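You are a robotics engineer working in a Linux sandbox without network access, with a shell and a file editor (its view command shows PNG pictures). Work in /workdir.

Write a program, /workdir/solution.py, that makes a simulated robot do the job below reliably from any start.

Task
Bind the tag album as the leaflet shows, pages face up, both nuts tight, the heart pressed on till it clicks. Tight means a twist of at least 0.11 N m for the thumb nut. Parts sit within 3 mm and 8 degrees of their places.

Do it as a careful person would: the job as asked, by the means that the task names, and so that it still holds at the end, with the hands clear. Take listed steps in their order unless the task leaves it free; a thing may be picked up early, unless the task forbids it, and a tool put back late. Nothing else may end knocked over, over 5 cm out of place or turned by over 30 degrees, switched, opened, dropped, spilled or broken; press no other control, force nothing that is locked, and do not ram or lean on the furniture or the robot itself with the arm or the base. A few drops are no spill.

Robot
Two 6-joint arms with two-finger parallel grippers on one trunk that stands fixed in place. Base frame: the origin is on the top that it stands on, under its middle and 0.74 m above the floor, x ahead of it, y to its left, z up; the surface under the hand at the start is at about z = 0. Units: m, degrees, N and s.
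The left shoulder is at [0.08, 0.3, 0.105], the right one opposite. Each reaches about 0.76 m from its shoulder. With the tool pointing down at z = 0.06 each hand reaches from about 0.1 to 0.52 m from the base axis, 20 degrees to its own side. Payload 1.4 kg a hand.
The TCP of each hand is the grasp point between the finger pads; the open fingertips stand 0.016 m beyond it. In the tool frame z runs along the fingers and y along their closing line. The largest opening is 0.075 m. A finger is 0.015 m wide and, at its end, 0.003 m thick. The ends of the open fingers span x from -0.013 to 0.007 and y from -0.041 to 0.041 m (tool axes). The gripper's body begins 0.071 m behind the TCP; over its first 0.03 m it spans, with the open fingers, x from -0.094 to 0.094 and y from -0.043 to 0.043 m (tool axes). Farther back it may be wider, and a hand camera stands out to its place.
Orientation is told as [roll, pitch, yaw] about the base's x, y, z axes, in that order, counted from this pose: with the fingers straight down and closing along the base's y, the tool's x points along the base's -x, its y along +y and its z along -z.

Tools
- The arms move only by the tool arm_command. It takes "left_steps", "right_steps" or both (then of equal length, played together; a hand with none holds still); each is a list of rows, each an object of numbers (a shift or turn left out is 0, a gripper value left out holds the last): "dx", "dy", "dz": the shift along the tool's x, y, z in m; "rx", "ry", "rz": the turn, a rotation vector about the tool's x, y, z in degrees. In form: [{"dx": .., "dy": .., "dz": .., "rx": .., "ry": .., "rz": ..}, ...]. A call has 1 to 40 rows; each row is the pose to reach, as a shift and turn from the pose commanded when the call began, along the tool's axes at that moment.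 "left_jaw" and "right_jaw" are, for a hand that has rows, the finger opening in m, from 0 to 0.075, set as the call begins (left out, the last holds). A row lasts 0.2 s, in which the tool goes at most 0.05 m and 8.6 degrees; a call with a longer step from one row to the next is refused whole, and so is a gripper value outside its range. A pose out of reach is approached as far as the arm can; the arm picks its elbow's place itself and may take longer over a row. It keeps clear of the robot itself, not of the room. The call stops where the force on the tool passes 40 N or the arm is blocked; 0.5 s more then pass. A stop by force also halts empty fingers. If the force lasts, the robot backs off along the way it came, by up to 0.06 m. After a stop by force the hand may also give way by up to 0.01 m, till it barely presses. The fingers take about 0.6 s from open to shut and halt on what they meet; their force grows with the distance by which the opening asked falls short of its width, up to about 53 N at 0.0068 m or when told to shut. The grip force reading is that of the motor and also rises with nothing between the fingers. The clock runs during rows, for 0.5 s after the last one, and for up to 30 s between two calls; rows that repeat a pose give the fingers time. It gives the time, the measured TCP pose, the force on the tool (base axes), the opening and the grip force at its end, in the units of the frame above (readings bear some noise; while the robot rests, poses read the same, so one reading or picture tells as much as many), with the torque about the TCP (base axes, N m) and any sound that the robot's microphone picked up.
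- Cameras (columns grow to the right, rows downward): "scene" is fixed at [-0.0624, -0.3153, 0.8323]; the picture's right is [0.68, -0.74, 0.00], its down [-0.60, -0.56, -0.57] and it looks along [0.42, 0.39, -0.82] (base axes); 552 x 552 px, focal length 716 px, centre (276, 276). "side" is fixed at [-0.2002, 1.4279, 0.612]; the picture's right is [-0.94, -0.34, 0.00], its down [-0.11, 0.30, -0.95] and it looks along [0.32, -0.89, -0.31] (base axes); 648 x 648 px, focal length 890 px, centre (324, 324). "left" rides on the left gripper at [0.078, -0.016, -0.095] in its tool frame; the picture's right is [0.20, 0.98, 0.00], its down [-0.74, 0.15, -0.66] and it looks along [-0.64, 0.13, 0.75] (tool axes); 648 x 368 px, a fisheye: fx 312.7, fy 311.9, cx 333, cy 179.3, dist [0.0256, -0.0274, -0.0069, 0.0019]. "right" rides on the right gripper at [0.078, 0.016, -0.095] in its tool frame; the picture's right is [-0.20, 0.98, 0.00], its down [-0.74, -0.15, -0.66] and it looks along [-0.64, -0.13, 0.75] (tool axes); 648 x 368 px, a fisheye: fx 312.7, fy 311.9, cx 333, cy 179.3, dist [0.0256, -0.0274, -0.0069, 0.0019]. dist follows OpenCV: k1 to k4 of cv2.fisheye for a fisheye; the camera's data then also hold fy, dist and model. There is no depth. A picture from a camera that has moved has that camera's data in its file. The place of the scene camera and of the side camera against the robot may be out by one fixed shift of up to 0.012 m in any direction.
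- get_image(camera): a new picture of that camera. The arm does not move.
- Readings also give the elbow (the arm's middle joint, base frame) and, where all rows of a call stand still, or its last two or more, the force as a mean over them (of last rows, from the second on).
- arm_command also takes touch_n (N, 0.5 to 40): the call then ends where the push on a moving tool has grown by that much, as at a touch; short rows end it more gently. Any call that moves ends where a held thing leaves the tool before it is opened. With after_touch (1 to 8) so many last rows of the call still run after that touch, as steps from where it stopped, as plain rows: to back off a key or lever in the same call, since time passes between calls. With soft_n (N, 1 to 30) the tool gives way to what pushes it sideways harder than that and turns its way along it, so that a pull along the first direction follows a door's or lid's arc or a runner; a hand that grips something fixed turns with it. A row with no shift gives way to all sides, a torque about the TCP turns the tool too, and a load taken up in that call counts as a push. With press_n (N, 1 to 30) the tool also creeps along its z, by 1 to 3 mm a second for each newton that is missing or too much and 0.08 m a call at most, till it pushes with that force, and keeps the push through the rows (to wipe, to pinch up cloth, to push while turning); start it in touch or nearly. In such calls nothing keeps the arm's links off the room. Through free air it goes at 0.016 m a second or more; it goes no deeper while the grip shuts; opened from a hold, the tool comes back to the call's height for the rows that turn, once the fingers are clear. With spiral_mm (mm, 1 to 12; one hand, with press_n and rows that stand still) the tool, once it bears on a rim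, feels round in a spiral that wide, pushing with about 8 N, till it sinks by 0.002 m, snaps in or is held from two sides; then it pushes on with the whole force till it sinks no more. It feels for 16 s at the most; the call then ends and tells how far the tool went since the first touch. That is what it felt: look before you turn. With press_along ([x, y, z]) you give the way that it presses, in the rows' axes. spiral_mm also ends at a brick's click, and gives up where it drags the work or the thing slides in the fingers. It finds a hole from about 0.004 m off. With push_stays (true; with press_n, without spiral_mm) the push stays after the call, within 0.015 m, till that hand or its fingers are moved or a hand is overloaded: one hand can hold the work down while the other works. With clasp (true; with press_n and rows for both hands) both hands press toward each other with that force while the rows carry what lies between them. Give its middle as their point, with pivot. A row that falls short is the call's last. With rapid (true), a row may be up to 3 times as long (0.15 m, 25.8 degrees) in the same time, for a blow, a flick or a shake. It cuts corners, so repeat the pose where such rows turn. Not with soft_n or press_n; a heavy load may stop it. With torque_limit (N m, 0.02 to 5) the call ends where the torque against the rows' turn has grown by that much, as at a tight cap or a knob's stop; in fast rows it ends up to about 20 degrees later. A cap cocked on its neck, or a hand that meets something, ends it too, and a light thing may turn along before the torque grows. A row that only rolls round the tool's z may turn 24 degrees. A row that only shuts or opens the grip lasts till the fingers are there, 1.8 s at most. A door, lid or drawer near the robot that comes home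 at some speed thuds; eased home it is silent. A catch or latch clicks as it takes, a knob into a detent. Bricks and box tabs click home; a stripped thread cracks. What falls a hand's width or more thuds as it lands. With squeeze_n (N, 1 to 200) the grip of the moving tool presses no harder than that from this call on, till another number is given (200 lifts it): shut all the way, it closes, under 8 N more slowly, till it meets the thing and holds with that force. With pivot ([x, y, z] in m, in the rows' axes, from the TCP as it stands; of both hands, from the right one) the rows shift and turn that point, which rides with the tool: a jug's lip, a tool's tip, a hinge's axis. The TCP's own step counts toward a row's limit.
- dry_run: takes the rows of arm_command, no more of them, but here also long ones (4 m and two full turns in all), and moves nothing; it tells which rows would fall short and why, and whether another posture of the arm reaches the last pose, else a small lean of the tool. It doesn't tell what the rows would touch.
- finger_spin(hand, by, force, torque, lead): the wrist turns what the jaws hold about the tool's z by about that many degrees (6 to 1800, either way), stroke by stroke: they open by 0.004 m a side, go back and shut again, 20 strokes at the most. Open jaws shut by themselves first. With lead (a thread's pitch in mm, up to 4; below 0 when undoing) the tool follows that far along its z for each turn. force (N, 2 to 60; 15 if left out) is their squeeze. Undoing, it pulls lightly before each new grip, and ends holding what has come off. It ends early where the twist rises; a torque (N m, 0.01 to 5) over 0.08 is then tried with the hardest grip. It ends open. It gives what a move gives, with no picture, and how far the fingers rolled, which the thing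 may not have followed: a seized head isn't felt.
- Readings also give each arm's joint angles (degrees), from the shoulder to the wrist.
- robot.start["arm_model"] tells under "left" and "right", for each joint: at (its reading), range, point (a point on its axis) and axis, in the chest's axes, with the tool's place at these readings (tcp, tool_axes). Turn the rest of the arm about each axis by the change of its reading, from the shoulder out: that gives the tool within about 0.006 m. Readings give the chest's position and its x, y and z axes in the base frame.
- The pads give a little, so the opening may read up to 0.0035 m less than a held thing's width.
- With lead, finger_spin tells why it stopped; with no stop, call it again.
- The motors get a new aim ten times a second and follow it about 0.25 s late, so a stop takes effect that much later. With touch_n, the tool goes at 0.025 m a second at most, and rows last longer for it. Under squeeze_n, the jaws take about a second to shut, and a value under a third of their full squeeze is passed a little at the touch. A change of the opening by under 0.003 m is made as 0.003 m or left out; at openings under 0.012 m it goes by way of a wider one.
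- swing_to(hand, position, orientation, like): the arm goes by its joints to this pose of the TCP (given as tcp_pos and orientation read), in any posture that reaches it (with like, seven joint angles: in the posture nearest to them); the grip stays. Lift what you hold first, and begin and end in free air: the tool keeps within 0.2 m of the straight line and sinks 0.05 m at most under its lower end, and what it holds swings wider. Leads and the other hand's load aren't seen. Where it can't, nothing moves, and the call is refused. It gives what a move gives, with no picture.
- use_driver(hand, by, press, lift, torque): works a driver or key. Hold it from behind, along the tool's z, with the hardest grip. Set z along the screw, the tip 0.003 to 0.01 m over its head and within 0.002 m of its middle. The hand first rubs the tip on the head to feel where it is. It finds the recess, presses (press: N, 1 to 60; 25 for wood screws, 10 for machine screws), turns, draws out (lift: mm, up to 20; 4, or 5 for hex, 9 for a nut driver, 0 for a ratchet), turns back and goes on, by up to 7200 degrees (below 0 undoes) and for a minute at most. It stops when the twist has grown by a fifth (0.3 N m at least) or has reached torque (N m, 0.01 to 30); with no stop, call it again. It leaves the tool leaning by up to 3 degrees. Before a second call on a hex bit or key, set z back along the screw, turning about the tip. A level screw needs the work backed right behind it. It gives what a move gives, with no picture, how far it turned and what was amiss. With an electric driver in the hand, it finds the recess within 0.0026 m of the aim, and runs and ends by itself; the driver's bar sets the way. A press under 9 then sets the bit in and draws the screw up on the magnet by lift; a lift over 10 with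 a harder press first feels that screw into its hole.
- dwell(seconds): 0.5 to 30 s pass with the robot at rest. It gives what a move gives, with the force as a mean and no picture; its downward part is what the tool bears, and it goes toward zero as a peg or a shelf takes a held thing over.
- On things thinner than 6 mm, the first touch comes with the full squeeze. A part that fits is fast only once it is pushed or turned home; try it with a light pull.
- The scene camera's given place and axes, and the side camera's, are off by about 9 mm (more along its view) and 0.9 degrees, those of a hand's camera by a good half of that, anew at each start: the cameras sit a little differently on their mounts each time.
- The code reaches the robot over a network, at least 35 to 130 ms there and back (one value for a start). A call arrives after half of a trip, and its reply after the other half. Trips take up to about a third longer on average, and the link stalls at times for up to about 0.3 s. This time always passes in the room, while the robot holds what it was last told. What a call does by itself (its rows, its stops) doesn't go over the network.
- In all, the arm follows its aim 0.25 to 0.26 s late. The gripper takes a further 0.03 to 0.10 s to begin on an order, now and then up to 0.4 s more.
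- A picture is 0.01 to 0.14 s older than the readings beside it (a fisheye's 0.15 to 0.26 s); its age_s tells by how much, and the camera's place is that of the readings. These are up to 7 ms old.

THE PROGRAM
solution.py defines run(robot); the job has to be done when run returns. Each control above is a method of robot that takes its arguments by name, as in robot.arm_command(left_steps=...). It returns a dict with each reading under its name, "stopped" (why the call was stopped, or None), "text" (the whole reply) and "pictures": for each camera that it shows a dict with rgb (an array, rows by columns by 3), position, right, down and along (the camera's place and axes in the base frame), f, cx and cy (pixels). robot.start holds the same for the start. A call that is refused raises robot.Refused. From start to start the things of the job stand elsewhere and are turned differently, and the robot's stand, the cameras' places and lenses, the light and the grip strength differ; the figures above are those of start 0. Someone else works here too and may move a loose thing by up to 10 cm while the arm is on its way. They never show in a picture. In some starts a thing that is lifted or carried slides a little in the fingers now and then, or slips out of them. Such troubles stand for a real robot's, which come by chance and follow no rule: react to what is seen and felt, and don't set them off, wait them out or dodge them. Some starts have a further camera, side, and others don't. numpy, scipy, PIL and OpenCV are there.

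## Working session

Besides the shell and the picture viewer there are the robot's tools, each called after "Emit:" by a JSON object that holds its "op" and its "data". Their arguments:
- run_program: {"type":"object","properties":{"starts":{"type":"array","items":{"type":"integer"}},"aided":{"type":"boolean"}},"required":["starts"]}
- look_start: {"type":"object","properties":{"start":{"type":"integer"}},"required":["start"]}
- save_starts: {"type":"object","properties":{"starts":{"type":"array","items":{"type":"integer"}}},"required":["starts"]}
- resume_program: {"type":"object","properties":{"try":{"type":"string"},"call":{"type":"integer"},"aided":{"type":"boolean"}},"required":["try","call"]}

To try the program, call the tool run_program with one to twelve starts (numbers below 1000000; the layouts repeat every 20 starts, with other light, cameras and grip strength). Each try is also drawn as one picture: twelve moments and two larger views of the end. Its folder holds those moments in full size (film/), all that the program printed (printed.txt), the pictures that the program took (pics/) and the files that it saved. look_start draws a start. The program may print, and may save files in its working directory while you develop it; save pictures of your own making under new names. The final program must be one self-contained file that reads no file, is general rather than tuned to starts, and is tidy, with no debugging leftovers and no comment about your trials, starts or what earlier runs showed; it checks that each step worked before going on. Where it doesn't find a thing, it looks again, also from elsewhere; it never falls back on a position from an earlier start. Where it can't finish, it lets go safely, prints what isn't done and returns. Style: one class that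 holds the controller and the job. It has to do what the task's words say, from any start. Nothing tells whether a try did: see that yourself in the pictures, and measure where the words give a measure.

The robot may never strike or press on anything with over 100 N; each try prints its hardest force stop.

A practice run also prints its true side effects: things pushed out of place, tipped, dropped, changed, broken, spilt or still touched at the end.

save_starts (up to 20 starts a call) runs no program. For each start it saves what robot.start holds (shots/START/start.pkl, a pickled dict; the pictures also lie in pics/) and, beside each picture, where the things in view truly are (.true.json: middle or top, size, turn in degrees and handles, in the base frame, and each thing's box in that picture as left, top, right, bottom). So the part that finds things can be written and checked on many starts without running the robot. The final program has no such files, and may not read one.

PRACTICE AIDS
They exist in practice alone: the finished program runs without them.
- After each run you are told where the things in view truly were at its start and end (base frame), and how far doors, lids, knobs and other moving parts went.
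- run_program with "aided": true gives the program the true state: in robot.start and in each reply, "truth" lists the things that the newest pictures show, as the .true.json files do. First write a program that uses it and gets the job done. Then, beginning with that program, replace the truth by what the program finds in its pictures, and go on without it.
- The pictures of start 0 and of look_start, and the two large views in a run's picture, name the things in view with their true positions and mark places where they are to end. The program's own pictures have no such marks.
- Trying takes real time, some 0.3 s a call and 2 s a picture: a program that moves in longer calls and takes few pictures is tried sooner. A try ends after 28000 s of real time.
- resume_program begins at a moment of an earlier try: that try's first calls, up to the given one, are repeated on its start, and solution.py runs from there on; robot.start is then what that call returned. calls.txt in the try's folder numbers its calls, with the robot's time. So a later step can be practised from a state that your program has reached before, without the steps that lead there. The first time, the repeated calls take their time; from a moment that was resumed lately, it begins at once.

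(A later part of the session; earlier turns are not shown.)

```bash
cd /workdir; cat src/c_vision.py
```

```text
# -------------------------------------------------------------------- vision

HIDDEN = 1  # face number of what the robot covers in a picture
CAMERA_SIGMA = sigma(12, 12, 3, 3)
GAMMA = 2.

# Three ridges of a finger at eight depths: x, and y outward from the pad.
FINGER_DEPTHS = np.array([16, 14, 6, -4, -12, -30, -48, -58.])
FINGER_RIDGES = np.array([
    [[5.5, 5.8, 5.5, 5.3, 5.7, 5.5, 5.2, 4.3], [2.1, 2.8, 4.5, 6.3, 7.6, 15.4, 23.2, 25.7]],
    [[4.6, 3.8, 3.9, 4.1, 4.9, 6.7, 8, 9], [0, 0, 0, .2, .9, 2, 3.6, 4]],
    [[-1.4, -6.9, -14.1, -23.3, -31, -45.4, -52.4, -56], [0, 0, 0, .4, 1, 1.7, 1, 0]]])


def fingers(opening):
    """Points in the tool's frame, indexed by finger, ridge and depth."""
    return np.array([[np.c_[x, side * (opening / 2 + y), FINGER_DEPTHS] for x, y in FINGER_RIDGES]
                     for side in (-1, 1)])


def make_view(picture):
    """A picture with its colours balanced, its lens, and its camera's pose as read (base frame)."""
    image = picture['rgb'].astype(np.float32)
    soft = cv2.GaussianBlur(image, (0, 0), 2)
    light = soft.mean(2)
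    colourful = np.ptp(soft, axis=2) / (light + 1)
    bright = light >= np.median(light)
    neutral = bright & (colourful <= np.median(colourful[bright]))
    image *= (GREY / np.maximum(np.median(soft[neutral], 0), 1)).astype(np.float32)

    soft = cv2.GaussianBlur(image, (0, 0), 1.2)
    dark = ((soft.max(2) < 85) & (np.ptp(soft, axis=2) < np.minimum(28, 6 + .4 * soft.max(2)))).astype(np.uint8)
    dark = cv2.morphologyEx(dark, cv2.MORPH_CLOSE, np.ones((5, 5)))
    dark = cv2.morphologyEx(dark, cv2.MORPH_OPEN, np.ones((3, 3)))
    _, labels, stats, _ = cv2.connectedComponentsWithStats(dark)
    dark = (stats[labels, cv2.CC_STAT_AREA] > 1500) & (labels > 0)

    pose = np.eye(4)
    pose[:3, :3] = Rotation.from_matrix(np.c_[picture['right'], picture['down'], picture['along']]).as_matrix()
    pose[:3, 3] = np.array(picture['position']) * 1000
    return Record(image=cv2.GaussianBlur(image, (0, 0), .7), size=light.shape, dark=dark, pose=pose,
                  focal=np.array([picture['f'], picture.get('fy', picture['f'])]),
                  centre=np.array([picture['cx'], picture['cy']]), fisheye=picture.get('dist'))


def overhead(x, y, length, width, step):
    """A view from far above on a patch of the board, with step mm to a pixel."""
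    size = (int(width / step) | 1, int(length / step) | 1)
    return Record(size=size, hidden=np.zeros(size, bool), focal=np.full(2, 1e6 / step), fisheye=None,
                  centre=np.array(size[::-1]) // 2, pose=frame(x, y, 1e6, roll=180))


def bulge(view, angle):
    square = np.minimum(angle, 1.3) ** 2
    return 1 + square * np.polyval(view.fisheye[::-1], square)


def project(view, points):
    """Pixels of points given in the camera's frame."""
    if view.fisheye is None:
        scale = 1 / np.maximum(points[:, 2], 10)
    else:
        radius = np.hypot(points[:, 0], points[:, 1]) + 1e-9
        angle = np.arctan2(radius, points[:, 2])
        scale = angle * bulge(view, angle) / radius
    return view.centre + view.focal * points[:, :2] * scale[:, None]


def ground(view, pixels, height):
    """Where the rays of these pixels meet a level plane."""
    flat = (pixels - view.centre) / view.focal
    depth = np.ones(len(flat))
    if view.fisheye is not None:
        angle = radius = norm(flat, axis=1) + 1e-9
        for _ in range(8):
            angle = radius / bulge(view, angle)
        depth = radius / np.tan(angle)
    rays = np.c_[flat, depth] @ view.pose[:3, :3].T
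    return view.pose[:3, 3] + rays * ((height - view.pose[2, 3]) / rays[:, 2:])


def fill(canvas, pixels, value):
    corners = np.round(np.clip(pixels, -4000, 4000) * 16).astype(np.int32)
    cv2.fillPoly(canvas, [corners], int(value), cv2.LINE_8, 4)


def draw(view, things, traced=(), shift=np.eye(4)):
    """Draws the things, lowest first, as a map of numbered faces.

    The traced things are drawn shifted, and their edges are listed as rows:
    the place before the shift, the direction, the face and a weight.
    """
    faces = np.zeros(view.size, np.int32)
    colours, owners, heights, shiny, edges = [DESK, DARK], [None, None], [-11, 0], [True, False], [np.zeros((0, 8))]
    blocks = []
    for thing in things:
        trace = any(thing is other for other in traced)
        seen = inv(view.pose) @ (shift @ thing.pose if trace else thing.pose)
        eye = inv(seen)[:3, 3]
        for block in thing.shape:
            near, far, side = (block.high, block.low, 1) if eye[2] > 0 else (block.low, block.high, -1)
            blocks.append((thing.pose[2, 3] + side * near, thing, trace, seen, eye, block, near, far))
    for _, thing, trace, seen, eye, block, near, far in sorted(blocks, key=lambda entry: entry[0]):
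        top, foot = lift(block.outline, near), lift(block.outline, far)

        def paint(pixels, colour):
            fill(faces, pixels, len(colours))
            colours.append(colour)
            owners.append(thing)
            shiny.append(block.shiny)
            heights.append(apply(thing.pose, [top, foot])[..., 2].max())
            return len(colours) - 1

        def note(start, end, face, weight):
            if trace:
                edges.append(np.c_[apply(thing.pose, (start + end) / 2), (end - start) @ thing.pose[:3, :3].T,
                                   np.full(len(start), face), np.ones(len(start)) * weight])

        top_pixels, foot_pixels = project(view, apply(seen, top)), project(view, apply(seen, foot))
        after = np.roll(np.arange(len(top)), -1)
        facing = np.cross(eye - top, top[after] - top)[:, 2] > 0
        for first in np.flatnonzero(facing & ~np.roll(facing, 1)):
            run = (first + np.arange(np.argmin(np.roll(facing, -first)) + 1)) % len(top)
            side = paint(np.vstack([top_pixels[run], foot_pixels[run[::-1]]]), block.colour * block.shade)
            note(foot[run[:-1]], foot[run[1:]], side, .3 * block.weight)
            note(foot[run[[0]]], top[run[[0]]], side, block.weight)
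            note(foot[run[[-1]]], top[run[[-1]]], side, block.weight)
        note(top, top[after], paint(top_pixels, block.colour), block.weight * np.where(facing, .6, 1))
        for outline, colour in block.marks:
            mark = lift(outline, near)
            note(mark, np.roll(mark, -1, 0), paint(project(view, apply(seen, mark)), colour), 1)
    faces[view.hidden] = HIDDEN
    return Record(faces=faces, colours=np.array(colours, float), owners=owners,
                  heights=np.array(heights), shiny=np.array(shiny), edges=np.vstack(edges))


def pick(table, pixels, outside):
    column, row = np.round(pixels).astype(int).T
    inside = (column >= 2) & (column < table.shape[1] - 2) & (row >= 2) & (row < table.shape[0] - 2)
    return np.where(inside, table[row * inside, column * inside], outside)


def normals(view, points, directions):
    """Unit normals, in the picture, of short edges in the camera's frame, and the edges' lengths."""
    span = project(view, points + directions / 2) - project(view, points - directions / 2)
    length = norm(span, axis=1) + 1e-9
    return span[:, ::-1] * [1, -1] / length[:, None], length


def seek_edges(image, pixels, normal, change, reach):
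    """Seeks each expected change of colour along its normal. Gives the pixels and their certainty.

    Where gloss or shadow upsets the brightness, the change of tint alone may tell the edge.
    """
    steps = np.arange(-reach - 1, reach + 1.01, .5)
    profile = 0
    for aside in (-1.2, 0, 1.2):
        start = pixels + aside * normal[:, ::-1] * [-1, 1]
        where = (start[:, None] + steps[:, None] * normal[:, None]).astype(np.float32)
        profile += cv2.remap(image, where, None, cv2.INTER_CUBIC, borderMode=cv2.BORDER_REPLICATE) / 3
    if reach <= 3:  # blur spreads light, not grey values: bright things would seem too large
        level = profile.mean(1, keepdims=True) + 10
        profile = level * (np.maximum(profile + 10, 0) / level) ** GAMMA / GAMMA
    steps, each, found = steps[2:-2], np.arange(len(pixels)), []
    tint = change - change.mean(1, keepdims=True)
    for sought, noise, trust in ((change, 4, 1), (.4 * tint, 1.2, .85 * (norm(tint, axis=1) > 50))):
        size = norm(sought, axis=1) + 1e-9
        slope = np.einsum('nsc,nc->ns', profile[:, 2:] - profile[:, :-2], sought / size[:, None])
        middle = slope[:, 1:-1]
        peaks = (middle >= slope[:, 2:]) & (middle > slope[:, :-2])
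        score = peaks * np.minimum(middle, .3 * size[:, None]) * np.exp(-.75 * (steps / reach) ** 2)
        best = score.argmax(1)
        before, peak, after = (slope[each, best + k] for k in range(3))
        offset = steps[best] + np.clip(.25 * (before - after) / np.minimum(before - 2 * peak + after, -1e-6), -1, 1)
        clear = np.clip((peak / noise - 1) / 5, 0, 1) * np.clip(peak / (.15 * size), 0, 1)
        found.append((offset, trust * (score.max(1) > 0) * clear))
    offset, certainty = np.where(found[0][1] >= found[1][1], *found)
    return pixels + offset[:, None] * normal, certainty


def solve(view, seen, points, pixels, normal, weight, spread, scale, step, rounds=4):
    """The step of the points' frame, seen from the camera, that brings them onto their edges."""
    for _ in range(rounds):
        moved = apply(twist(step), points)
        before = apply(seen, moved)
        shown = project(view, before)
        miss = ((shown - pixels) * normal).sum(1)
        pull = np.stack([((project(view, before + .01 * axis) - shown) * normal).sum(1) * 100
                         for axis in seen[:3, :3].T], 1)
        slope = np.c_[pull, np.cross(moved - step[:3], pull)]
        trust = weight ** 2 / (1 + (miss / scale) ** 2) / scale ** 2
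        change = -np.linalg.solve(slope.T @ (slope * trust[:, None]) + np.diag(spread ** -2),
                                  slope.T @ (trust * miss) + step / spread ** 2)
        step = untwist(nudge(twist(step), change))
    return step, miss


def fit(view, things, traced, pivot, spread, reaches):
    """Shifts the traced things, as one, onto their edges in the picture.

    Gives the shift and, for each of them, how much of its edges agrees and how much is visible.
    """
    step = np.zeros(6)
    for reach in reaches:
        shift = pivot @ twist(step) @ inv(pivot)
        drawing = draw(view, things, traced, shift)
        points, directions, face, weight = np.split(drawing.edges, [3, 6, 7], 1)
        seen = inv(view.pose) @ shift
        pixels = project(view, apply(seen, points))
        normal, length = normals(view, apply(seen, points), directions @ seen[:3, :3].T)
        far_a, a, b, far_b = (pick(drawing.faces, pixels + k * normal, HIDDEN) for k in (-2.8, -1.6, 1.6, 2.8))
        change = drawing.colours[b] - drawing.colours[a]
        weight = weight[:, 0] * np.sqrt(np.minimum(length / 4, 1)) * np.where((a == far_a) & (b == far_b), 1, .4)
        use = ((a == face[:, 0]) != (b == face[:, 0])) & (norm(change, axis=1) > 25) & (weight > 0)
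        use &= (np.c_[far_a, a, b, far_b] != HIDDEN).all(1)
        if use.sum() < 6:
            return np.eye(4), np.zeros(len(traced)), np.zeros(len(traced))
        found, certainty = seek_edges(view.image, pixels[use], normal[use], change[use], reach)
        step, miss = solve(view, inv(view.pose) @ pivot, apply(inv(pivot), points[use]), found, normal[use],
                           weight[use] * certainty, spread, reach / 4, step)
    owned = np.array([[drawing.owners[int(number)] is thing for number in face[use, 0]] for thing in traced])
    agree = weight[use] * certainty * (abs(miss) < 1)
    mirrored = drawing.shiny[a[use]] & drawing.shiny[b[use]]  # brass may match its own reflections or the desk
    return pivot @ twist(step) @ inv(pivot), owned @ agree, owned @ np.where(mirrored, agree, weight[use])


def looks_like(view, others, part):
    """Whether the picture's colours, brightness and glare aside, are those of a part, not of what is behind it."""
    front, behind = draw(view, others + [part]), draw(view, others)
    mine = np.array([owner is part for owner in front.owners])[front.faces]
    if not mine.any():
        return False
    seen, meant, rival = (colours / (colours.sum(1, keepdims=True) + 20) for colours in
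                          (view.image[mine], front.colours[front.faces[mine]], behind.colours[behind.faces[mine]]))
    miss = min(np.median(norm(seen - meant - pale * (.32 - meant), axis=1)) for pale in np.linspace(0, part.glare, 4))
    return miss < min(.15, np.median(norm(seen - rival, axis=1)) + .02)


def lacks_holes(view, things, part):
    """Whether the picture is not dark where a part's holes should show."""
    drawing, light = draw(view, things), view.image.mean(2)
    mine = np.array([owner is part for owner in drawing.owners])
    hole, whole = (light[faces[drawing.faces]] for faces in (mine & (drawing.colours == DARK).all(1), mine))
    return len(hole) > 0 and np.percentile(hole, 30) > .8 * np.median(whole)


def doubles(view, things, part):
    """Whether, in a picture, a part would mostly cover one of these things that is of its own kind."""
    drawing = draw(view, things)
    kin = np.array([owner is not None and owner.shape is part.shape for owner in drawing.owners])
    mine = draw(view, [part]).faces > HIDDEN
    return kin[drawing.faces][mine].sum() > .4 * mine.sum()


def contrasts(image, blur):
    """Brightness and two colour differences, for matching patches."""
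    red, green, blue = cv2.split(cv2.GaussianBlur(image.astype(np.float32), (0, 0), blur))
    return np.dstack([(red + green + blue) / 3, red - green, red - blue])


def fit_patches(view, things, reach=40, half=15):
    """A rough shift of all things onto the picture, from matching patches of their drawing."""
    drawing = draw(view, things)
    expected = contrasts(drawing.colours[drawing.faces], 1.3)
    image = np.pad(contrasts(view.image, 1), ((reach, reach), (reach, reach), (0, 0)), mode='edge')
    free = cv2.erode((~view.hidden).astype(np.uint8), np.ones((2 * half + 5,) * 2), borderValue=0)
    corners = free * sum(cv2.cornerMinEigenVal(layer, 2 * half - 7) for layer in cv2.split(expected))
    pairs = []
    while len(pairs) < 50 and corners.max() > 5:
        _, _, _, (x, y) = cv2.minMaxLoc(corners)
        cv2.circle(corners, (x, y), 18, 0, -1)
        scores = cv2.matchTemplate(image[y - half:y + half + 2 * reach + 1, x - half:x + half + 2 * reach + 1],
                                   expected[y - half:y + half + 1, x - half:x + half + 1], cv2.TM_CCOEFF_NORMED)
        _, score, _, (u, v) = cv2.minMaxLoc(scores)
        if score > .55:
            pairs.append((x, y, x + u - reach, y + v - reach))
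    if len(pairs) < 4:
        return np.eye(4)
    drawn, found = np.split(np.array(pairs, float), 2, 1)
    points = apply(inv(view.pose), ground(view, drawn, SEAT + 2))

    def match(chosen, weight, scale, step):
        twice = np.repeat(chosen, 2)
        return solve(view, np.eye(4), points[twice], found[twice], np.tile(np.eye(2), (len(chosen), 1)),
                     np.full(len(twice), weight), CAMERA_SIGMA, scale, step)[0]

    def support(step):
        return (1 / (16 + norm(project(view, apply(twist(step), points)) - found, axis=1) ** 2)).sum()

    random = np.random.default_rng(0)
    guesses = [match(random.choice(len(points), 3, replace=False), 30., 60, np.zeros(6)) for _ in range(30)]
    return view.pose @ twist(match(np.arange(len(points)), 1., 2.5, max(guesses, key=support))) @ inv(view.pose)


def grain(image):
    """The directions of a picture's edges, whichever side is the brighter, and nearly regardless of contrast."""
    soft = cv2.GaussianBlur(image.astype(np.float32), (0, 0), .6)
    across, down = (cv2.Scharr(soft, -1, *order) / 32 for order in ((1, 0), (0, 1)))
    field = np.dstack([(across ** 2 - down ** 2).sum(2), 2 * (across * down).sum(2)])
    return field / ((across ** 2 + down ** 2).sum(2, keepdims=True) + 50)


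def flatten(view, area, height):
    """The pixels of a picture that show an overhead area at this height."""
    grid = np.indices(area.size)[::-1].reshape(2, -1).T
    return project(view, apply(inv(view.pose), ground(area, grid, height)))


def spot(view, shape, rest, headings, others, area, by_edges=False, count=4):
    """The likeliest poses of a shape that lies, like rest, anywhere in an overhead area.

    It is sought by its colours where the other things leave the picture free, or by edges that are none of theirs.
    """
    pixels = flatten(view, area, rest[2, 3] + shape[-1].high - 2)
    faces = draw(view, others).faces.astype(np.uint16)
    covered = cv2.dilate(faces, np.ones((5, 5))) != cv2.erode(faces, np.ones((5, 5))) if by_edges else faces > 0
    free = pick(cv2.dilate((covered | view.hidden).astype(np.uint8), np.ones((3, 3))), pixels, 1).reshape(area.size) == 0
    if not free.any():
        return []
    image = cv2.remap(view.image, pixels.astype(np.float32).reshape(*area.size, 2), None, cv2.INTER_LINEAR)
    if by_edges:
        image = cv2.GaussianBlur(grain(image) * free[..., None], (0, 0), 1)
    else:
        image[~free] = np.median(image[free], 0)
        image = contrasts(image, 1)
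        image += np.random.default_rng(0).normal(0, 6, image.shape).astype(np.float32)  # blank places match nothing
    best, turned = np.full(area.size, -1, np.float32), np.zeros(area.size)
    for yaw in headings:
        pose = frame(yaw=yaw) @ rest
        extent = 2 * abs(apply(pose, corners(shape))).max(0) + 14
        drawing = draw(overhead(0, 0, *extent[:2], 1e6 / area.focal[0]), [Record(shape=shape, pose=pose)])
        drawing.colours[0] = GREY
        pattern = drawing.colours[drawing.faces]
        pattern = cv2.GaussianBlur(grain(pattern), (0, 0), 1) if by_edges else contrasts(pattern, 1)
        margin = [(side // 2, side // 2) for side in pattern.shape]
        padded = np.pad(image, margin[:2] + [(0, 0)], mode='constant' if by_edges else 'edge')
        if by_edges:
            score = 2 * cv2.matchTemplate(padded, pattern, cv2.TM_CCORR) / (pattern ** 2).sum()
        else:
            score = cv2.matchTemplate(padded, pattern, cv2.TM_CCOEFF_NORMED)
        turned[score > best] = yaw
        best = np.maximum(best, score)
    poses = []
    while len(poses) < count and best.max() > .3:
        _, _, _, (u, v) = cv2.minMaxLoc(best)
        cv2.circle(best, (u, v), 8, -1, -1)
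        poses.append(frame(*ground(area, np.array([[u, v]]), 0)[0, :2], 0, turned[v, u]) @ rest)
    return poses


def draw_fingers(view, ridges):
    """A map of what the fingers cover, from their ridges in the camera's frame."""
    shadow = np.zeros(view.size, np.uint8)
    for finger, k in product(ridges, range(len(FINGER_DEPTHS) - 1)):
        hull = cv2.convexHull(project(view, finger[:, k:k + 2].reshape(-1, 3)).astype(np.float32))
        fill(shadow, hull[:, 0], 1)
    return shadow


def hide_hand(view, mount, opening):
    """Marks as hidden the fingers, and whatever is dark below their roots or at the rim of the lens."""
    ridges = apply(inv(mount), fingers(opening))
    row, column = np.indices(view.size)
    body = row > project(view, ridges[:, 0, -2])[:, 1].min()
    rim = np.hypot(column - view.centre[0], row - view.centre[1]) > view.focal[0]
    view.hidden = cv2.dilate(draw_fingers(view, ridges) | (view.dark & (body | rim)), np.ones((7, 7))) > 0


def fit_fingers(view, mount, opening):
    """The camera's true pose on the tool, from the fingers' outline, and the share that agrees."""
    ridges = apply(inv(mount), fingers(opening))
    shares = np.linspace(.1, .9, 5)[:, None, None, None, None]
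    along = np.diff(ridges, axis=2)
    tips = np.roll(ridges[:, :, :1], 1, 1) - ridges[:, :, :1]
    points = np.vstack([(ridges[:, :, :-1] + shares * along).reshape(-1, 3),
                        (ridges[:, :, :1] + shares[1::2] * tips).reshape(-1, 3)])
    directions = np.vstack([along.reshape(-1, 3)] * 5 + [tips.reshape(-1, 3)] * 2) / 5
    outline = cv2.GaussianBlur(np.where(view.dark, 40, 170).astype(np.float32), (0, 0), 1.5)
    step, share = np.zeros(6), 0.
    for reach in (28, 20, 12, 6, 4, 2.5, 2):
        seen = twist(step)
        shadow = draw_fingers(view, apply(seen, ridges))
        pixels = project(view, apply(seen, points))
        normal, length = normals(view, apply(seen, points), directions @ seen[:3, :3].T)
        a, b = (pick(shadow, pixels + k * normal, 0) for k in (-1.3, 1.3))
        normal[b > a] *= -1
        use = (a != b) & (pixels[:, 1] < .8 * view.size[0])
        image = np.dstack([outline] * 3) if reach > 6 else view.image
        found, certainty = seek_edges(image, pixels[use], normal[use], np.full((use.sum(), 3), 130.), reach)
        step, miss = solve(view, np.eye(4), points[use], found, normal[use],
                           certainty * np.sqrt(np.minimum(length[use] / 16, .25)),
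                           sigma(3, 7, .35, .35), reach / 4, step)
        share = np.mean(certainty * (abs(miss) < 1))
    return mount @ inv(twist(step)), share
```

```bash
cd /workdir; cat src/d_arm.py
```

```text
# ---------------------------------------------------------------- kinematics

JOINTS = [0, 1, 3, 4, 5, 6]  # the third of the seven readings is no joint
STRAIGHT = np.radians(14)  # the elbow's reading when the arm is stretched out

# How far the truth may lie from the readings: by offsets of the joints, of the
# tool and of the shoulder, and by the sag of four joints for each N m.
ERROR_SIGMA = np.r_[np.radians([2] * 6), sigma(4, 4, 1.2, 1.2), sigma(12, 8, 1.2, 2), [.01] * 4]


def make_chain(model, chest):
    axes = np.array(model['axis'])[JOINTS] @ chest[:3, :3].T
    tool = np.eye(4)
    tool[:3, :3] = Rotation.from_matrix(np.transpose(model['tool_axes'])).as_matrix()
    tool[:3, 3] = np.array(model['tcp']) * 1000
    return Record(axes=axes / norm(axes, axis=1)[:, None], tool=chest @ tool,
                  points=apply(chest, np.array(model['point'])[JOINTS] * 1000),
                  at=np.radians(model['at'])[JOINTS], limits=np.radians(model['range'])[JOINTS])


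def forward(chain, joints):
    """The tool's pose in the base frame, how each joint moves it, and where the joints are."""
    pose, axes, points = np.eye(4), [], []
    for axis, point, angle in zip(chain.axes, chain.points, joints - chain.at):
        axes.append(pose[:3, :3] @ axis)
        points.append(apply(pose, point))
        turn = twist(np.r_[0, 0, 0, axis * angle])
        turn[:3, 3] = point - turn[:3, :3] @ point
        pose = pose @ turn
    pose = pose @ chain.tool
    return pose, np.c_[np.cross(axes, pose[:3, 3] - points), axes].T, np.array(points)


def inverse(chain, pose):
    """The elbow-up joint angles for a pose in the base frame, or None. Limits are not checked."""
    joints = chain.at.copy()
    outward = pose[:3, 3] - chain.points[0]
    joints[0] = np.arctan2(outward[1], outward[0]) * chain.axes[0, 2]
    joints[5] += heading(pose @ inv(forward(chain, joints)[0])) * np.pi / 180 * np.sign(chain.axes[5, 2])
    for _ in range(25):
        reached, jacobian, _ = forward(chain, joints)
        miss = gap(reached, pose)
        if norm(miss[:3]) < .05 and norm(miss[3:]) < 1e-3:
            return (joints + np.pi) % (2 * np.pi) - np.pi
        change = np.linalg.lstsq(jacobian, miss, rcond=None)[0]
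        joints += change / max(1, abs(change).max() / .4)
        if joints[2] < STRAIGHT:
            break
    return None


def leeway(chain, pose):
    """The degrees to a joint's limit or the mm to the arm's full stretch at a pose, whichever are fewer."""
    joints = inverse(chain, pose)
    if joints is None:
        return -180
    shoulder, elbow, wrist = forward(chain, joints)[2][1:4]
    slack = norm(elbow - shoulder) + norm(wrist - elbow) - norm(wrist - shoulder)
    return min(slack, *np.degrees(np.minimum(joints - chain.limits[:, 0], chain.limits[:, 1] - joints)))


def error_terms(chain, joints):
    """How each source of error listed in ERROR_SIGMA nudges the true tool from where it is read."""
    pose, jacobian, points = forward(chain, joints)
    masses = [((points[1] + points[2]) / 2, 1.2, 1), ((points[2] + points[3]) / 2, 1., 2),
              (points[4], .4, 3), (apply(pose, [0, 0, -120]), .9, 5)]
    loads = [sum(np.cross(place - points[k], [0, 0, -.00981 * mass]) @ jacobian[3:, k]
                 for place, mass, link in masses if link >= k) for k in range(1, 5)]
    shoulder = np.eye(6)
    shoulder[:3, 3:] = np.cross(np.eye(3), pose[:3, 3] - points[0]).T
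    return np.c_[jacobian, np.kron(np.eye(2), pose[:3, :3]), shoulder, jacobian[:, 1:5] * loads]
```

```bash
cd /workdir; sed -n 1,520p src/e_job.py
```

```text
# ------------------------------------------------------------------- the job

TIP = 17.  # how far the fingertips stand beyond the TCP
TRAVEL_HEIGHT = 100.  # of an empty hand's TCP, in the base frame
CLEARANCE = 13.  # under a load
OPEN_BY = (16, 9)  # how much wider than a part the fingers open to take it, if there is room and if not
SQUEEZE = 15  # N
PRESS = 30  # N, at the most, on the heart
SHAKE = (.9, -.8, .7, -.6, .5, -.42, .34, -.26, .18, -.1, 0, 0, 0)  # degrees; lets the joints' friction go
DIPS = np.array([(0, 0), (-.4, 0), (-.4, .8), (-.4, -.8), (.5, 0), (-1, 0), (.3, .8), (.3, -.8),  # places to try
                 (-1, -.8), (-1, .8), (0, -1.6), (0, 1.6), (.9, 0), (0, 0)])
OPEN_PLACES = [frame(x, y) for x, y in product((45, 15, 75), (-85, 85, -115, 115))]  # to lay a part by
TRIES = 12  # for each step
FAR = (20, 14, 10, 6, 3, 2, 2)  # reaches of a fit, in pixels, for a part that may be well off
TIP_OVER = 39  # degrees by which the hand leans, first one way and then the other, to right a part
TURNED = sigma(4, .5, 2, 12)  # how a part may lie whose heading is hard to tell
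GUIDED = sigma(.5, 5, 6, .5)  # how a part may lie that the posts or the slot hold in place
THREADED = sigma(.45, 5, .5, .01)  # and a nut on its post
TIGHT = (.2, .14)  # N m beyond a free nut's twist: the aim, and the least that will do; 0.11 is asked for
JOINT_LAG = np.radians([.2, .35, .3, .3, .15, .1])  # by which friction holds moving joints back


def hand_points(opening):
    """Points on the fingers and on the front of the gripper and its camera, in the tool's frame."""
    ridges = fingers(opening) + [0, 0, TIP - FINGER_DEPTHS[0]]
    shares = np.linspace(0, 1, 5)[:, None, None, None, None]
    rings = ridges + shares * (np.roll(ridges, 1, 1) - ridges)
    skin = rings[..., :-1, :] + shares[..., None] * np.diff(rings, axis=3)
    body = list(product(np.linspace(-96, 110, 12), np.linspace(-46, 46, 5), [-70]))
    return np.vstack([skin.reshape(-1, 3), body])


def grips(headings, depth, leans=(0,), shifts=(0,), middle=0.):
    """Poses of the tool on a part, plainest first, with the fingertips at a depth over its foot."""
    poses, hand = [], hand_points(0)
    for lean, shift, yaw in sorted(product(leans, shifts, headings), key=lambda g: 2 * abs(g[0]) + abs(g[1])):
        turned = frame(0, 0, 0, yaw, lean) @ DOWN
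        pad = apply(turned, [0, 0, TIP - 3])
        poses.append(frame(middle - pad[0], shift - pad[1], depth - apply(turned, hand)[:, 2].min()) @ turned)
    return poses


def free_grips(part, start, choice, opening, height):
    """Those grips, numbered and deepest first, that still get a hold when raised clear of the things around."""
    hand, free = np.vstack([hand_points(wide) for wide in np.linspace(opening, min(opening, part.width + 3), 3)]), []
    for number, grip in enumerate(choice):
        points = apply(start @ grip, hand)
        rise = max(0, .6 + (height(points) - points[:, 2]).max())
        if rise < part.play:
            free.append((round(rise), number, inv(start) @ raised(start, rise) @ grip))
    return [entry[1:] for entry in sorted(free)]


def either_way(*values):
    return [0] + [sign * value for value, sign in product(values, (-1, 1))]


def make_part(name, shape, pose, width, marks, **traits):
    """A loose part. It has grips to fit it with, and spare grips to take it to one of its stands."""
    usual = dict(rests=[np.eye(4)],  # how it lies on a level top: right side up, then fallen over
                 headings=range(-180, 180, 10),  # at which it is sought
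                 rolls=(),  # by which it may lean sideways on something
                 spread=sigma(4, 2, 2, 5),  # how far it may be from where it is expected
                 slide=sigma(1.5, 1.5, 3, 2),  # how far it may slide in the fingers
                 glare=0,  # how much of its colour it may lose where it shines
                 blur=0,  # a slide that is too small to tell
                 play=3,  # how much higher than planned it may be gripped
                 glimpsed=False,  # whether it has only been seen from afar
                 setbacks=0,
                 used=[],  # grips with which it has been taken
                 likely=[],  # poses that it may have fallen into
                 missed=[])  # poses at which it turned out not to be
    return Record(name=name, shape=shape, pose=pose, width=width, marks=marks, **{**usual, **traits})


def make_strips():
    """The last strip is held by its upper half: the fingers may not reach under it on the stack."""
    shape, leans = strip_shape(), either_way(12, 24)
    stands = [place @ frame(yaw=yaw) for yaw, place in product((0, 180), STRIP_SEATS)]
    stands += [place @ frame(yaw=yaw) for yaw, place in product((0, 180, 90, -90), OPEN_PLACES)]
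    return [make_part('spine strip', shape, seat, 16, POSTS * [0, 1, 0], headings=range(-90, 90, 5), play=2.5 - depth,
                      rolls=(-50, -25, 25, 50),
                      grips=grips((90, -90), depth, leans, either_way(14)),
                      spare=grips((90, -90), depth, leans, either_way(14, 28, 42)), stands=stands)
            for seat, depth in zip(STRIP_SEATS, (-2.5, -2.5, -2.5, .5))]


def make_sheets():
    choice = grips((90, -90), -2, either_way(12, 24), either_way(20, 38))
    stands = [seat @ frame(yaw=yaw) for yaw, seat in product((0, 90, -90, 180), SHEET_SEATS)]
    stands += [frame(-65, y, SEAT, yaw) for y, yaw in product((-125, -160), (90, -90))]  # across the strips' rails
    traits = dict(play=3.8, grips=choice, spare=choice, stands=stands)
    shapes = {name + ' page': sheet_shape(colour, 3.5, tag_marks(tags)) for name, (colour, tags) in PAGES.items()}
    shapes['front cover'] = sheet_shape(KRAFT, COVER_LABEL, [(put(box(5.7, 9.2), *SLOT), DARK)])
    return [make_part(name, shape, seat, 56, POSTS, **traits) for (name, shape), seat in zip(shapes.items(), SHEET_SEATS)]


def make_nuts():
    around, shape = range(-180, 180, 30), nut_shape()
    traits = dict(headings=[0], spread=sigma(4, .4, 1, .01), slide=sigma(.4, 1.5, 1, .01), blur=.8,
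                  rests=[np.eye(4)] + [laid(shape, frame(pitch=pitch)) for pitch in (180, 90)],
                  grips=grips(around, 3), spare=grips(around, 3, (0, -12, -24)),
                  stands=[place @ frame(yaw=yaw) for place, yaw in product(OPEN_PLACES, either_way(90))])
    return [make_part('thumb nut', shape, None, 20, np.zeros((1, 3)), twists=[], started=False, **traits) for _ in POSTS]


def make_heart():
    """It may fall on its face, or come to stand on its lobes or on a straight edge."""
    shape = heart_shape()
    rests = [HEART_REST] + [laid(shape, frame(pitch=pitch) @ frame(yaw=yaw))
                            for pitch, yaw in ((180, 0), (90, 0), (90, 135.6), (90, -135.6))]
    return make_part('heart', shape, None, 28, np.array([[0, 3.5, -PEG], [0, -3.5, -PEG]]),
                     rests=rests, spread=TURNED, slide=sigma(.6, 1.2, 3, 2), blur=1, glare=.75,
                     grips=grips((0, 180), 2, either_way(13, 26), middle=5),
                     spare=grips((0, 180), 2, either_way(13, 26, 39), middle=5),
                     stands=[place @ frame(yaw=yaw) @ HEART_REST
                             for place, yaw in product(OPEN_PLACES, either_way(45, 90))])


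def paced(poses, stride):
    """Rows through these poses, eased in and out, at most a stride apart."""
    steps = [gap(a, b) for a, b in zip(poses, poses[1:])]
    marks = np.cumsum([0] + [max(norm(s[:3]) / stride, np.degrees(norm(s[3:])) / 7.5, 1e-3) for s in steps])
    count = int(np.ceil(marks[-1] * np.pi / 2))
    places = np.interp(marks[-1] * (1 - np.cos(np.arange(1, count) * np.pi / count)) / 2, marks, range(len(poses)))
    return [nudge(poses[int(place)], steps[int(place)] * (place % 1)) for place in places] + poses[-1:]


def shaken(pose, size):
    """Rows that rock the tool about its TCP, less and less."""
    axis = pose[:3, :3] @ [1, 1, 0] + [0, 0, 1.5]
    return [nudge(pose, np.r_[0, 0, 0, axis * np.radians(angle * size)]) for angle in SHAKE]


def misfit(part, goal):
    """How far the part's holes or its peg lie beside those of the goal, and how far above them."""
    miss = apply(part.pose, part.marks) - apply(goal, part.marks)
    return norm(miss[:, :2], axis=1).max(), miss[abs(miss[:, 2]).argmax(), 2]


def hangs(part):
    """How high the higher of a flat part's holes is."""
    return apply(part.pose, part.marks)[:, 2].max()


def rest_of(part):
    """That one of its ways to lie which is nearest to how the part is turned."""
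    return max(part.rests, key=lambda rest: rest[2, :3] @ part.pose[2, :3])


def plan_of(part):
    """The frame of the surface on which the part lies."""
    return part.pose @ inv(rest_of(part))


def upsets(part, pose):
    """Poses in which a part may lie fallen over, instead of right side up in this one."""
    return [pose @ inv(part.rests[0]) @ frame(yaw=yaw) @ rest for rest, yaw in product(part.rests[1:], range(0, 360, 40))]


def footprint(part, margin):
    """A grid over the part's ground plan and a margin around it."""
    half = abs(corners(part.shape)[:, :2]).max(0) + margin
    return lift(np.array(list(product(*(np.linspace(-side, side, int(side / 2) + 2) for side in half)))), 0)


def dropped(part, plan, height):
    """The pose in which a part comes to rest over a place of the ground plan, given the height of things."""
    patch = footprint(part, -3)
    x, y, z = linprog([0, 0, 1], -patch - [0, 0, 1], -height(apply(plan, patch)), bounds=(None, None)).x
    return plan @ frame(z=z, pitch=-np.degrees(np.arctan(x)), roll=np.degrees(np.arctan(y))) @ part.rests[0]


class Setback(Exception):
    """A step has not worked."""


def posture(arm, read):
    """The joint angles for a pose, or for one a little nearer the shoulder if it is just out of reach."""
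    inward = np.r_[arm.chain.points[1] - read[:3, 3], 0, 0, 0]
    for share in (0, .02, .05):
        joints = inverse(arm.chain, nudge(read, share * inward))
        if joints is not None:
            return joints
    raise Setback('a place is out of reach')


class AlbumBinder:
    """Holds the robot, what is known of the kit, and the steps of the job."""

    def __init__(self, robot):
        self.robot = robot
        chest = frame(*np.array(robot.start['chest position']) * 1000)
        chest[:3, :3] = np.transpose(robot.start['chest axes'])
        self.arms = [Record(name=name, side=side, chain=make_chain(robot.start['arm_model'][name], chest),
                            mount=None, held=None, grip=None, source=None, engaged=None, parked=False,
                            sightings=[], errors=np.zeros(len(ERROR_SIGMA)), free_twists=[.07] * 5)
                     for name, side in (('left', 1), ('right', -1))]
        self.take_readings(robot.start)
        for arm in self.arms:
            arm.aim = arm.read
        self.origin = None  # the board's pose in the base frame
        self.clicked = False

        self.board = Record(shape=board_shape(), pose=np.eye(4))
        self.nest = Record(shape=nest_shape(), pose=NEST)
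        self.fixed = [self.board, self.nest, Record(shape=fittings_shape(), pose=np.eye(4))]
        self.back = Record(shape=sheet_shape(KRAFT, 3.5, tag_marks(PAGES['green'][1]), False), pose=NEST)
        self.posts = Record(shape=posts_shape(), pose=NEST)
        self.strips, self.sheets, self.nuts, self.heart = make_strips(), make_sheets(), make_nuts(), make_heart()
        self.cover = self.sheets[-1]
        self.things = [*self.fixed, self.back, self.posts, *self.strips, *self.sheets, *self.nuts, self.heart]

    # ---- where the hands are

    def take_readings(self, reply):
        for arm in self.arms:
            roll, pitch, yaw = reply[arm.name + '_orientation']
            arm.read = frame(*np.array(reply[arm.name + '_tcp_pos']) * 1000, yaw, pitch, roll) @ DOWN
            arm.joints = np.radians(reply[arm.name + '_joint angles'])[JOINTS]
            arm.opening = reply[arm.name + '_gripper_width'] * 1000

    def learn(self, arm, tool):
        """Learns from a sighting of the tool how the arm's readings err."""
        terms, error = error_terms(arm.chain, arm.joints), gap(arm.read, self.origin @ tool)
        arm.sightings.append(Record(joints=arm.joints, terms=terms, error=error))
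        noise = sigma(.7, .5, .15, .2)
        slopes = np.vstack([seen.terms / noise[:, None] for seen in arm.sightings])
        errors = np.concatenate([seen.error / noise for seen in arm.sightings])
        arm.errors = np.linalg.solve(slopes.T @ slopes + np.diag(ERROR_SIGMA ** -2), slopes.T @ errors)

    def reading_error(self, arm, joints):
        """The learnt error, and near the last sighting also what that left unexplained."""
        error = error_terms(arm.chain, joints) @ arm.errors
        for last in arm.sightings[-1:]:
            nearness = np.exp(-norm(np.degrees(joints - last.joints) / 40) ** 2)
            error += nearness * (last.error - last.terms @ arm.errors)
        return error

    def tool(self, arm):
        """Where the tool truly is."""
        return inv(self.origin) @ nudge(arm.read, self.reading_error(arm, arm.joints))

    def as_read(self, arm, tool):
        """What the readings will be with the tool truly at this pose."""
        true = self.origin @ tool
        read = nudge(true, -self.reading_error(arm, arm.joints))
        for _ in range(2):
            read = nudge(true, -self.reading_error(arm, posture(arm, read)))
        return read

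    # ---- moving

    @staticmethod
    def rows(arm, poses):
        """The poses as steps from the aim. Turns go on past half a circle."""
        steps = [np.zeros(6)]
        for pose in poses:
            step = untwist(inv(arm.aim) @ pose) * np.repeat([.001, 180 / np.pi], 3)
            if norm(step[3:] - steps[-1][3:]) > 180:
                step[3:] *= 1 - 360 / norm(step[3:])
            steps.append(step)
        return {arm.name + '_steps': [dict(zip(('dx', 'dy', 'dz', 'rx', 'ry', 'rz'), s.tolist())) for s in steps[1:]]}

    def command(self, arm, poses, opening=None, **options):
        """Runs through poses given as readings. Gives the last reply."""
        if opening is not None:
            options[arm.name + '_jaw'] = min(opening, 75) / 1000
        arm.parked = False
        for first in range(0, len(poses), 40):
            some = poses[first:first + 40]
            reply = self.robot.arm_command(**self.rows(arm, some), **options)
            self.take_readings(reply)
            self.clicked |= any(sound in (reply.get('heard') or '') for sound in ('snap', 'click'))
            if reply['stopped']:
                arm.aim = arm.read
                break
            arm.aim = some[-1]
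        return reply

    def over(self, arm, read):
        """A pose at travel height over this one, leaning outward as far as reach demands."""
        pose = raised(read, max(0, TRAVEL_HEIGHT - read[2, 3]))
        outward = (read[:3, 3] - arm.chain.points[0]) * [1, 1, 0]
        axis = np.cross(outward, [0, 0, 1]) / norm(outward)
        for lean in range(0, 40, 4):
            leaning = nudge(pose, np.r_[0, 0, 0, axis * np.radians(lean)])
            if leeway(arm.chain, leaning) > 2:
                return leaning
        raise Setback('a place is out of reach')

    def route(self, arm, read):
        """Poses up from where the hand is, across by the joints, and down to a pose."""
        start, end = (posture(arm, self.over(arm, pose)) for pose in (arm.aim, read))
        across = [forward(arm.chain, joints)[0] for joints in np.linspace(start, end, 10)]
        return [arm.aim, *(raised(pose, max(0, TRAVEL_HEIGHT - pose[2, 3])) for pose in across), read]

    def settle(self, arm, poses, shake, opening=None, free=True):
        """Runs through the poses and rocks to rest. In free air, the next move makes up for what it ends short."""
        reply = self.command(arm, poses + shaken(poses[-1], shake), opening)
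        if reply['stopped']:
            raise Setback(f"the {arm.name} arm was stopped: {reply['stopped']}")
        short = gap(arm.aim, arm.read)
        arm.aim = nudge(arm.aim, free * short * (1 if norm(short[:3]) > 2.5 else .5))

    def travel(self, arm, read, opening=None):
        """Takes the tool over the kit to a pose given as a reading."""
        self.settle(arm, paced(self.route(arm, read), 36), .8, opening)

    def carry(self, arm, tool):
        """Takes the tool to a true pose, with its load a finger's width over whatever lies on the way."""
        read, height = self.as_read(arm, tool), self.terrain(arm.held, 12)
        load = np.vstack([hand_points(arm.held.width), apply(inv(arm.grip), footprint(arm.held, 0))])
        poses, needs = [], []
        for joints in np.linspace(posture(arm, arm.aim), posture(arm, read), 40):
            poses.append(forward(arm.chain, joints)[0])
            points = apply(inv(self.origin) @ nudge(poses[-1], self.reading_error(arm, joints)), load)
            needs.append(poses[-1][2, 3] + CLEARANCE + (np.maximum(height(points), NUT_HEIGHT) - points[:, 2]).max())
        places = np.array(poses)[:, :2, 3]
        levels = [np.max(needs - norm(places - place, axis=1)) for place in places]
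        across = [raised(pose, level - pose[2, 3]) for pose, level in zip(poses, levels)]
        self.settle(arm, paced([arm.aim, *across, read], 20), .8)

    def approach(self, arm, tool, stride):
        return paced([arm.aim, self.as_read(arm, tool)], stride)

    def move(self, arm, tool, shake=1., stride=8):
        """Takes the tool straight to a true pose near by."""
        self.settle(arm, self.approach(arm, tool, stride), shake)

    def guide(self, arm, goal, stride=2):
        """Takes the held part straight to a pose where it may touch something, and looks."""
        self.settle(arm, self.approach(arm, goal @ arm.grip, stride), .6, free=False)
        self.look(arm)

    def push(self, arm):
        """Presses straight down, ever harder, till it clicks, and lets up."""
        start = arm.aim
        for depth in np.arange(3, 6 + 2 * PRESS, 3):
            reply = self.command(arm, shaken(raised(start, -depth), .4))
            if self.clicked or reply['stopped'] or reply[arm.name + '_force'][2] > PRESS:
                break
        self.command(arm, paced([arm.aim, start], 6))

    def park(self, arm):
        if not arm.parked:
            self.travel(arm, frame(270, 390 * arm.side, 165, 15 * arm.side, -12) @ DOWN)
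            arm.parked = True

    def clear_for(self, arm):
        for other in self.arms:
            if other is not arm:
                self.park(other)

    # ---- seeing

    def known(self, *without):
        return [t for t in self.things if t.pose is not None and not any(t is other for other in without)]

    def picture(self, arm):
        """A view from the arm's camera. The first clear one also tells how the camera sits on the tool."""
        view = make_view(self.robot.get_image(camera=arm.name)['pictures'][arm.name])
        if arm.mount is None:
            mount, share = fit_fingers(view, inv(arm.read) @ view.pose, arm.opening)
            if share < .6:
                raise Setback(f'the {arm.name} camera does not show the fingers clearly')
            arm.mount = mount
        hide_hand(view, arm.mount, arm.opening)
        return view

    def locate(self, arm, view, near, unsure=None):
        """Corrects the view's pose by the things at rest, of which one may have been moved. Tells if it worked."""
        def settle_on(pose):
            view.pose = pose
            if arm.held:
                arm.held.pose = pose @ inv(arm.mount) @ inv(arm.grip)

        resting, expected, fixed = self.known(arm.held, unsure), view.pose, len(self.fixed)
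        for rough in (False, True) if near else (True,):
            settle_on(expected)
            if rough:
                settle_on(inv(fit_patches(view, resting)) @ expected)
            spread = CAMERA_SIGMA if rough else sigma(3, 3, .6, .6)
            shift, agree, visible = fit(view, self.known(), resting, view.pose, spread, (7, 4, 2.5, 2))
            trusted = np.arange(len(resting)) != fixed + np.argmax(visible[fixed:] - 1.8 * agree[fixed:])
            if (agree[trusted].sum() > max(17, .55 * visible[trusted].sum())
                    and agree[:fixed].sum() > .4 * visible[:fixed].sum() - 4):
                settle_on(inv(shift) @ view.pose)
                return True
        settle_on(expected)
        return False

    def look(self, arm, unsure=None):
        """A picture that tells where the tool is, and how a held part sits in it."""
        view = self.picture(arm)
        view.pose = self.tool(arm) @ arm.mount
        if arm.held and arm.opening < arm.held.width - 6:
            raise Setback(f'the {arm.held.name} is not in the fingers')
        if not self.locate(arm, view, len(arm.sightings) > 1, unsure):
            raise Setback(f'the {arm.name} camera cannot make out the kit')
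        self.learn(arm, view.pose @ inv(arm.mount))
        if arm.held:
            self.check_grip(arm, view)
        return view

    def check_grip(self, arm, view):
        """Sees whether the held part has slid. A small part's distance from the camera tells little."""
        part, expected = arm.held, arm.held.pose
        if not (self.follow(view, part) or self.refit(view, part, .3 * part.slide, (3, 2), .35)):
            raise Setback(f'the {part.name} has shifted in the fingers')
        slid, ray = gap(expected, part.pose), expected[:3, 3] - view.pose[:3, 3]
        if norm(np.cross(slid[:3], ray)) / norm(ray) + 12 * norm(slid[3:]) < part.blur:
            part.pose = expected
        arm.grip = inv(part.pose) @ view.pose @ inv(arm.mount)

    def refit(self, view, part, spread, reaches=(10, 6, 3, 2, 2), least=.55, pivot=None):
        """Corrects a part's pose by the picture. Gives the share of its edges that agree, if it is there."""
        pivot = part.pose if pivot is None else pivot
        shift, (agree,), (visible,) = fit(view, self.known(), [part], pivot, spread, reaches)
        if agree < least * max(visible, 14):
            return 0
        part.pose = shift @ part.pose
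        return agree / visible

    def follow(self, view, part):
        """Like refit, for a part that may have slid or tipped."""
        return self.refit(view, part, part.slide, (5, 3, 2, 2)) or self.refit(view, part, 3.3 * part.slide, FAR)

    def see(self, view, part):
        """Like refit, for a loose part. One that rests on the board or on a seat is taken to lie just so."""
        rest, plan = rest_of(part), plan_of(part)
        spread = (part.spread if rest is part.rests[0] else TURNED) * ([1, 1, 1, 2, 5, 1] if tilt(plan) > 8 else 1)
        share = self.refit(view, part, spread, pivot=plan)
        if not share or not looks_like(view, self.known(part), part):
            return 0
        plan = part.pose @ inv(rest)
        for level in (0, SEAT):
            if tilt(plan) < 3 and abs(plan[2, 3] - level) < 1.6:
                flat = frame(*plan[:2, 3], level, heading(plan))
                part.pose = flat @ rest
                self.refit(view, part, np.minimum(spread, sigma(2, .02, .02, 2)), (4, 2), pivot=flat)
        return share

    def find_board(self):
        album = self.nest.shape + self.back.shape
        for (x, y, yaw), arm in product(((300, 250, -70), (260, 130, -40), (360, 330, -50)), self.arms):
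            self.travel(arm, frame(x, y * arm.side, 150, yaw * arm.side, -6) @ DOWN, 75)
            try:
                view = self.picture(arm)
            except Setback:
                continue
            camera = view.pose = arm.read @ arm.mount
            for pose in spot(view, album, frame(z=11), range(-40, 41, 8), [], overhead(350, 0, 600, 900, 2.5)):
                view.pose = NEST @ inv(pose) @ camera
                if self.locate(arm, view, False):
                    yaw = heading(camera @ inv(view.pose))
                    x, y, _ = camera[:3, 3] - apply(frame(yaw=yaw), view.pose[:3, 3])
                    self.origin = frame(x, y, 11, yaw)
                    self.learn(arm, view.pose @ inv(arm.mount))
                    return
            self.park(arm)
        raise Setback('the kit board is nowhere to be seen')

    def scan(self, arm, place, parts, anywhere=True):
        """Takes the arm to where its camera has a place of the board well in view, and seeks these parts.

        After each setback it looks from another side.
        """
        target = apply(self.origin, [*place, 0])
        toward = (target - arm.chain.points[0])[:2]
        short = norm(toward) - np.clip(norm(toward) - 30, 190, 370)
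        yaw = np.degrees(np.arctan2(toward[1], toward[0])) + (0, 18, -18)[sum(part.setbacks for part in parts) % 3]
        x, y, _ = target - apply(frame(yaw=yaw), [short, 0, 0])
        try:
            self.clear_for(arm)
            self.travel(arm, self.over(arm, frame(max(x, 200), y, 135, yaw, np.clip(5 - short / 6, -25, 0)) @ DOWN), 75)
            view = self.look(arm, *parts[:1])
        except Setback:
            return False
        return all([self.search(view, part, anywhere) for part in parts])

    @staticmethod
    def choose(part, poses, judge):
        """Gives the part that pose, as corrected by the judge, which is judged best, or none. Tells the verdict."""
        verdicts = [(0, None)]
        for part.pose in poses:
            verdicts.append((judge(), part.pose))
        verdict, part.pose = max(verdicts, key=lambda one: one[0])
        return verdict

    def guesses(self, view, part, others, by_edges, height):
        """Poses in which a part may lie, on the board, on other things or rolled against them."""
        camera, rest, poses = view.pose[:3, 3], part.rests[0], []
        for pose in spot(view, part.shape, rest, part.headings, others, overhead(-15, 0, 342, 620, 1.5), by_edges):
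            plan = pose @ inv(rest)
            for level in (-11, 0, SEAT, 15, 22, 29, 36):
                x, y, _ = plan[:3, 3] + (camera - plan[:3, 3]) * level / (camera[2] - part.shape[-1].high)
                place = frame(x, y, 0, heading(plan))
                lying = dropped(part, place, height)
                if abs(lying[2, 3] - rest[2, 3] - level) < 4.5:
                    poses.append(lying)
                if level == 0 and tilt(lying @ inv(rest)) > 2:
                    poses.append(pose)
                if level == 0 and height(apply(place, footprint(part, 5))).max() > 3:
                    poses += [place @ frame(z=part.width / 2 * np.sin(np.radians(abs(roll))), pitch=roll)
                              for roll in part.rolls]
        return poses + [upset for pose in poses[:2] if part.setbacks for upset in upsets(part, pose)]

    def likelihood(self, view, part, height):
        """Corrects a part's guessed pose, and tells how well that explains the picture and rests on something."""
        share = self.see(view, part)
        base = apply(plan_of(part), footprint(part, -1))
        room = base[:, 2] - height(base)
        if share:
            share -= .15 * lacks_holes(view, self.known(), part)
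        if share < .62 or np.percentile(room, 40) < -2.5 or room.min() > 4:
            return 0
        if part.pose[0, 3] > 156 or doubles(view, self.known(part), part):
            return 0
```

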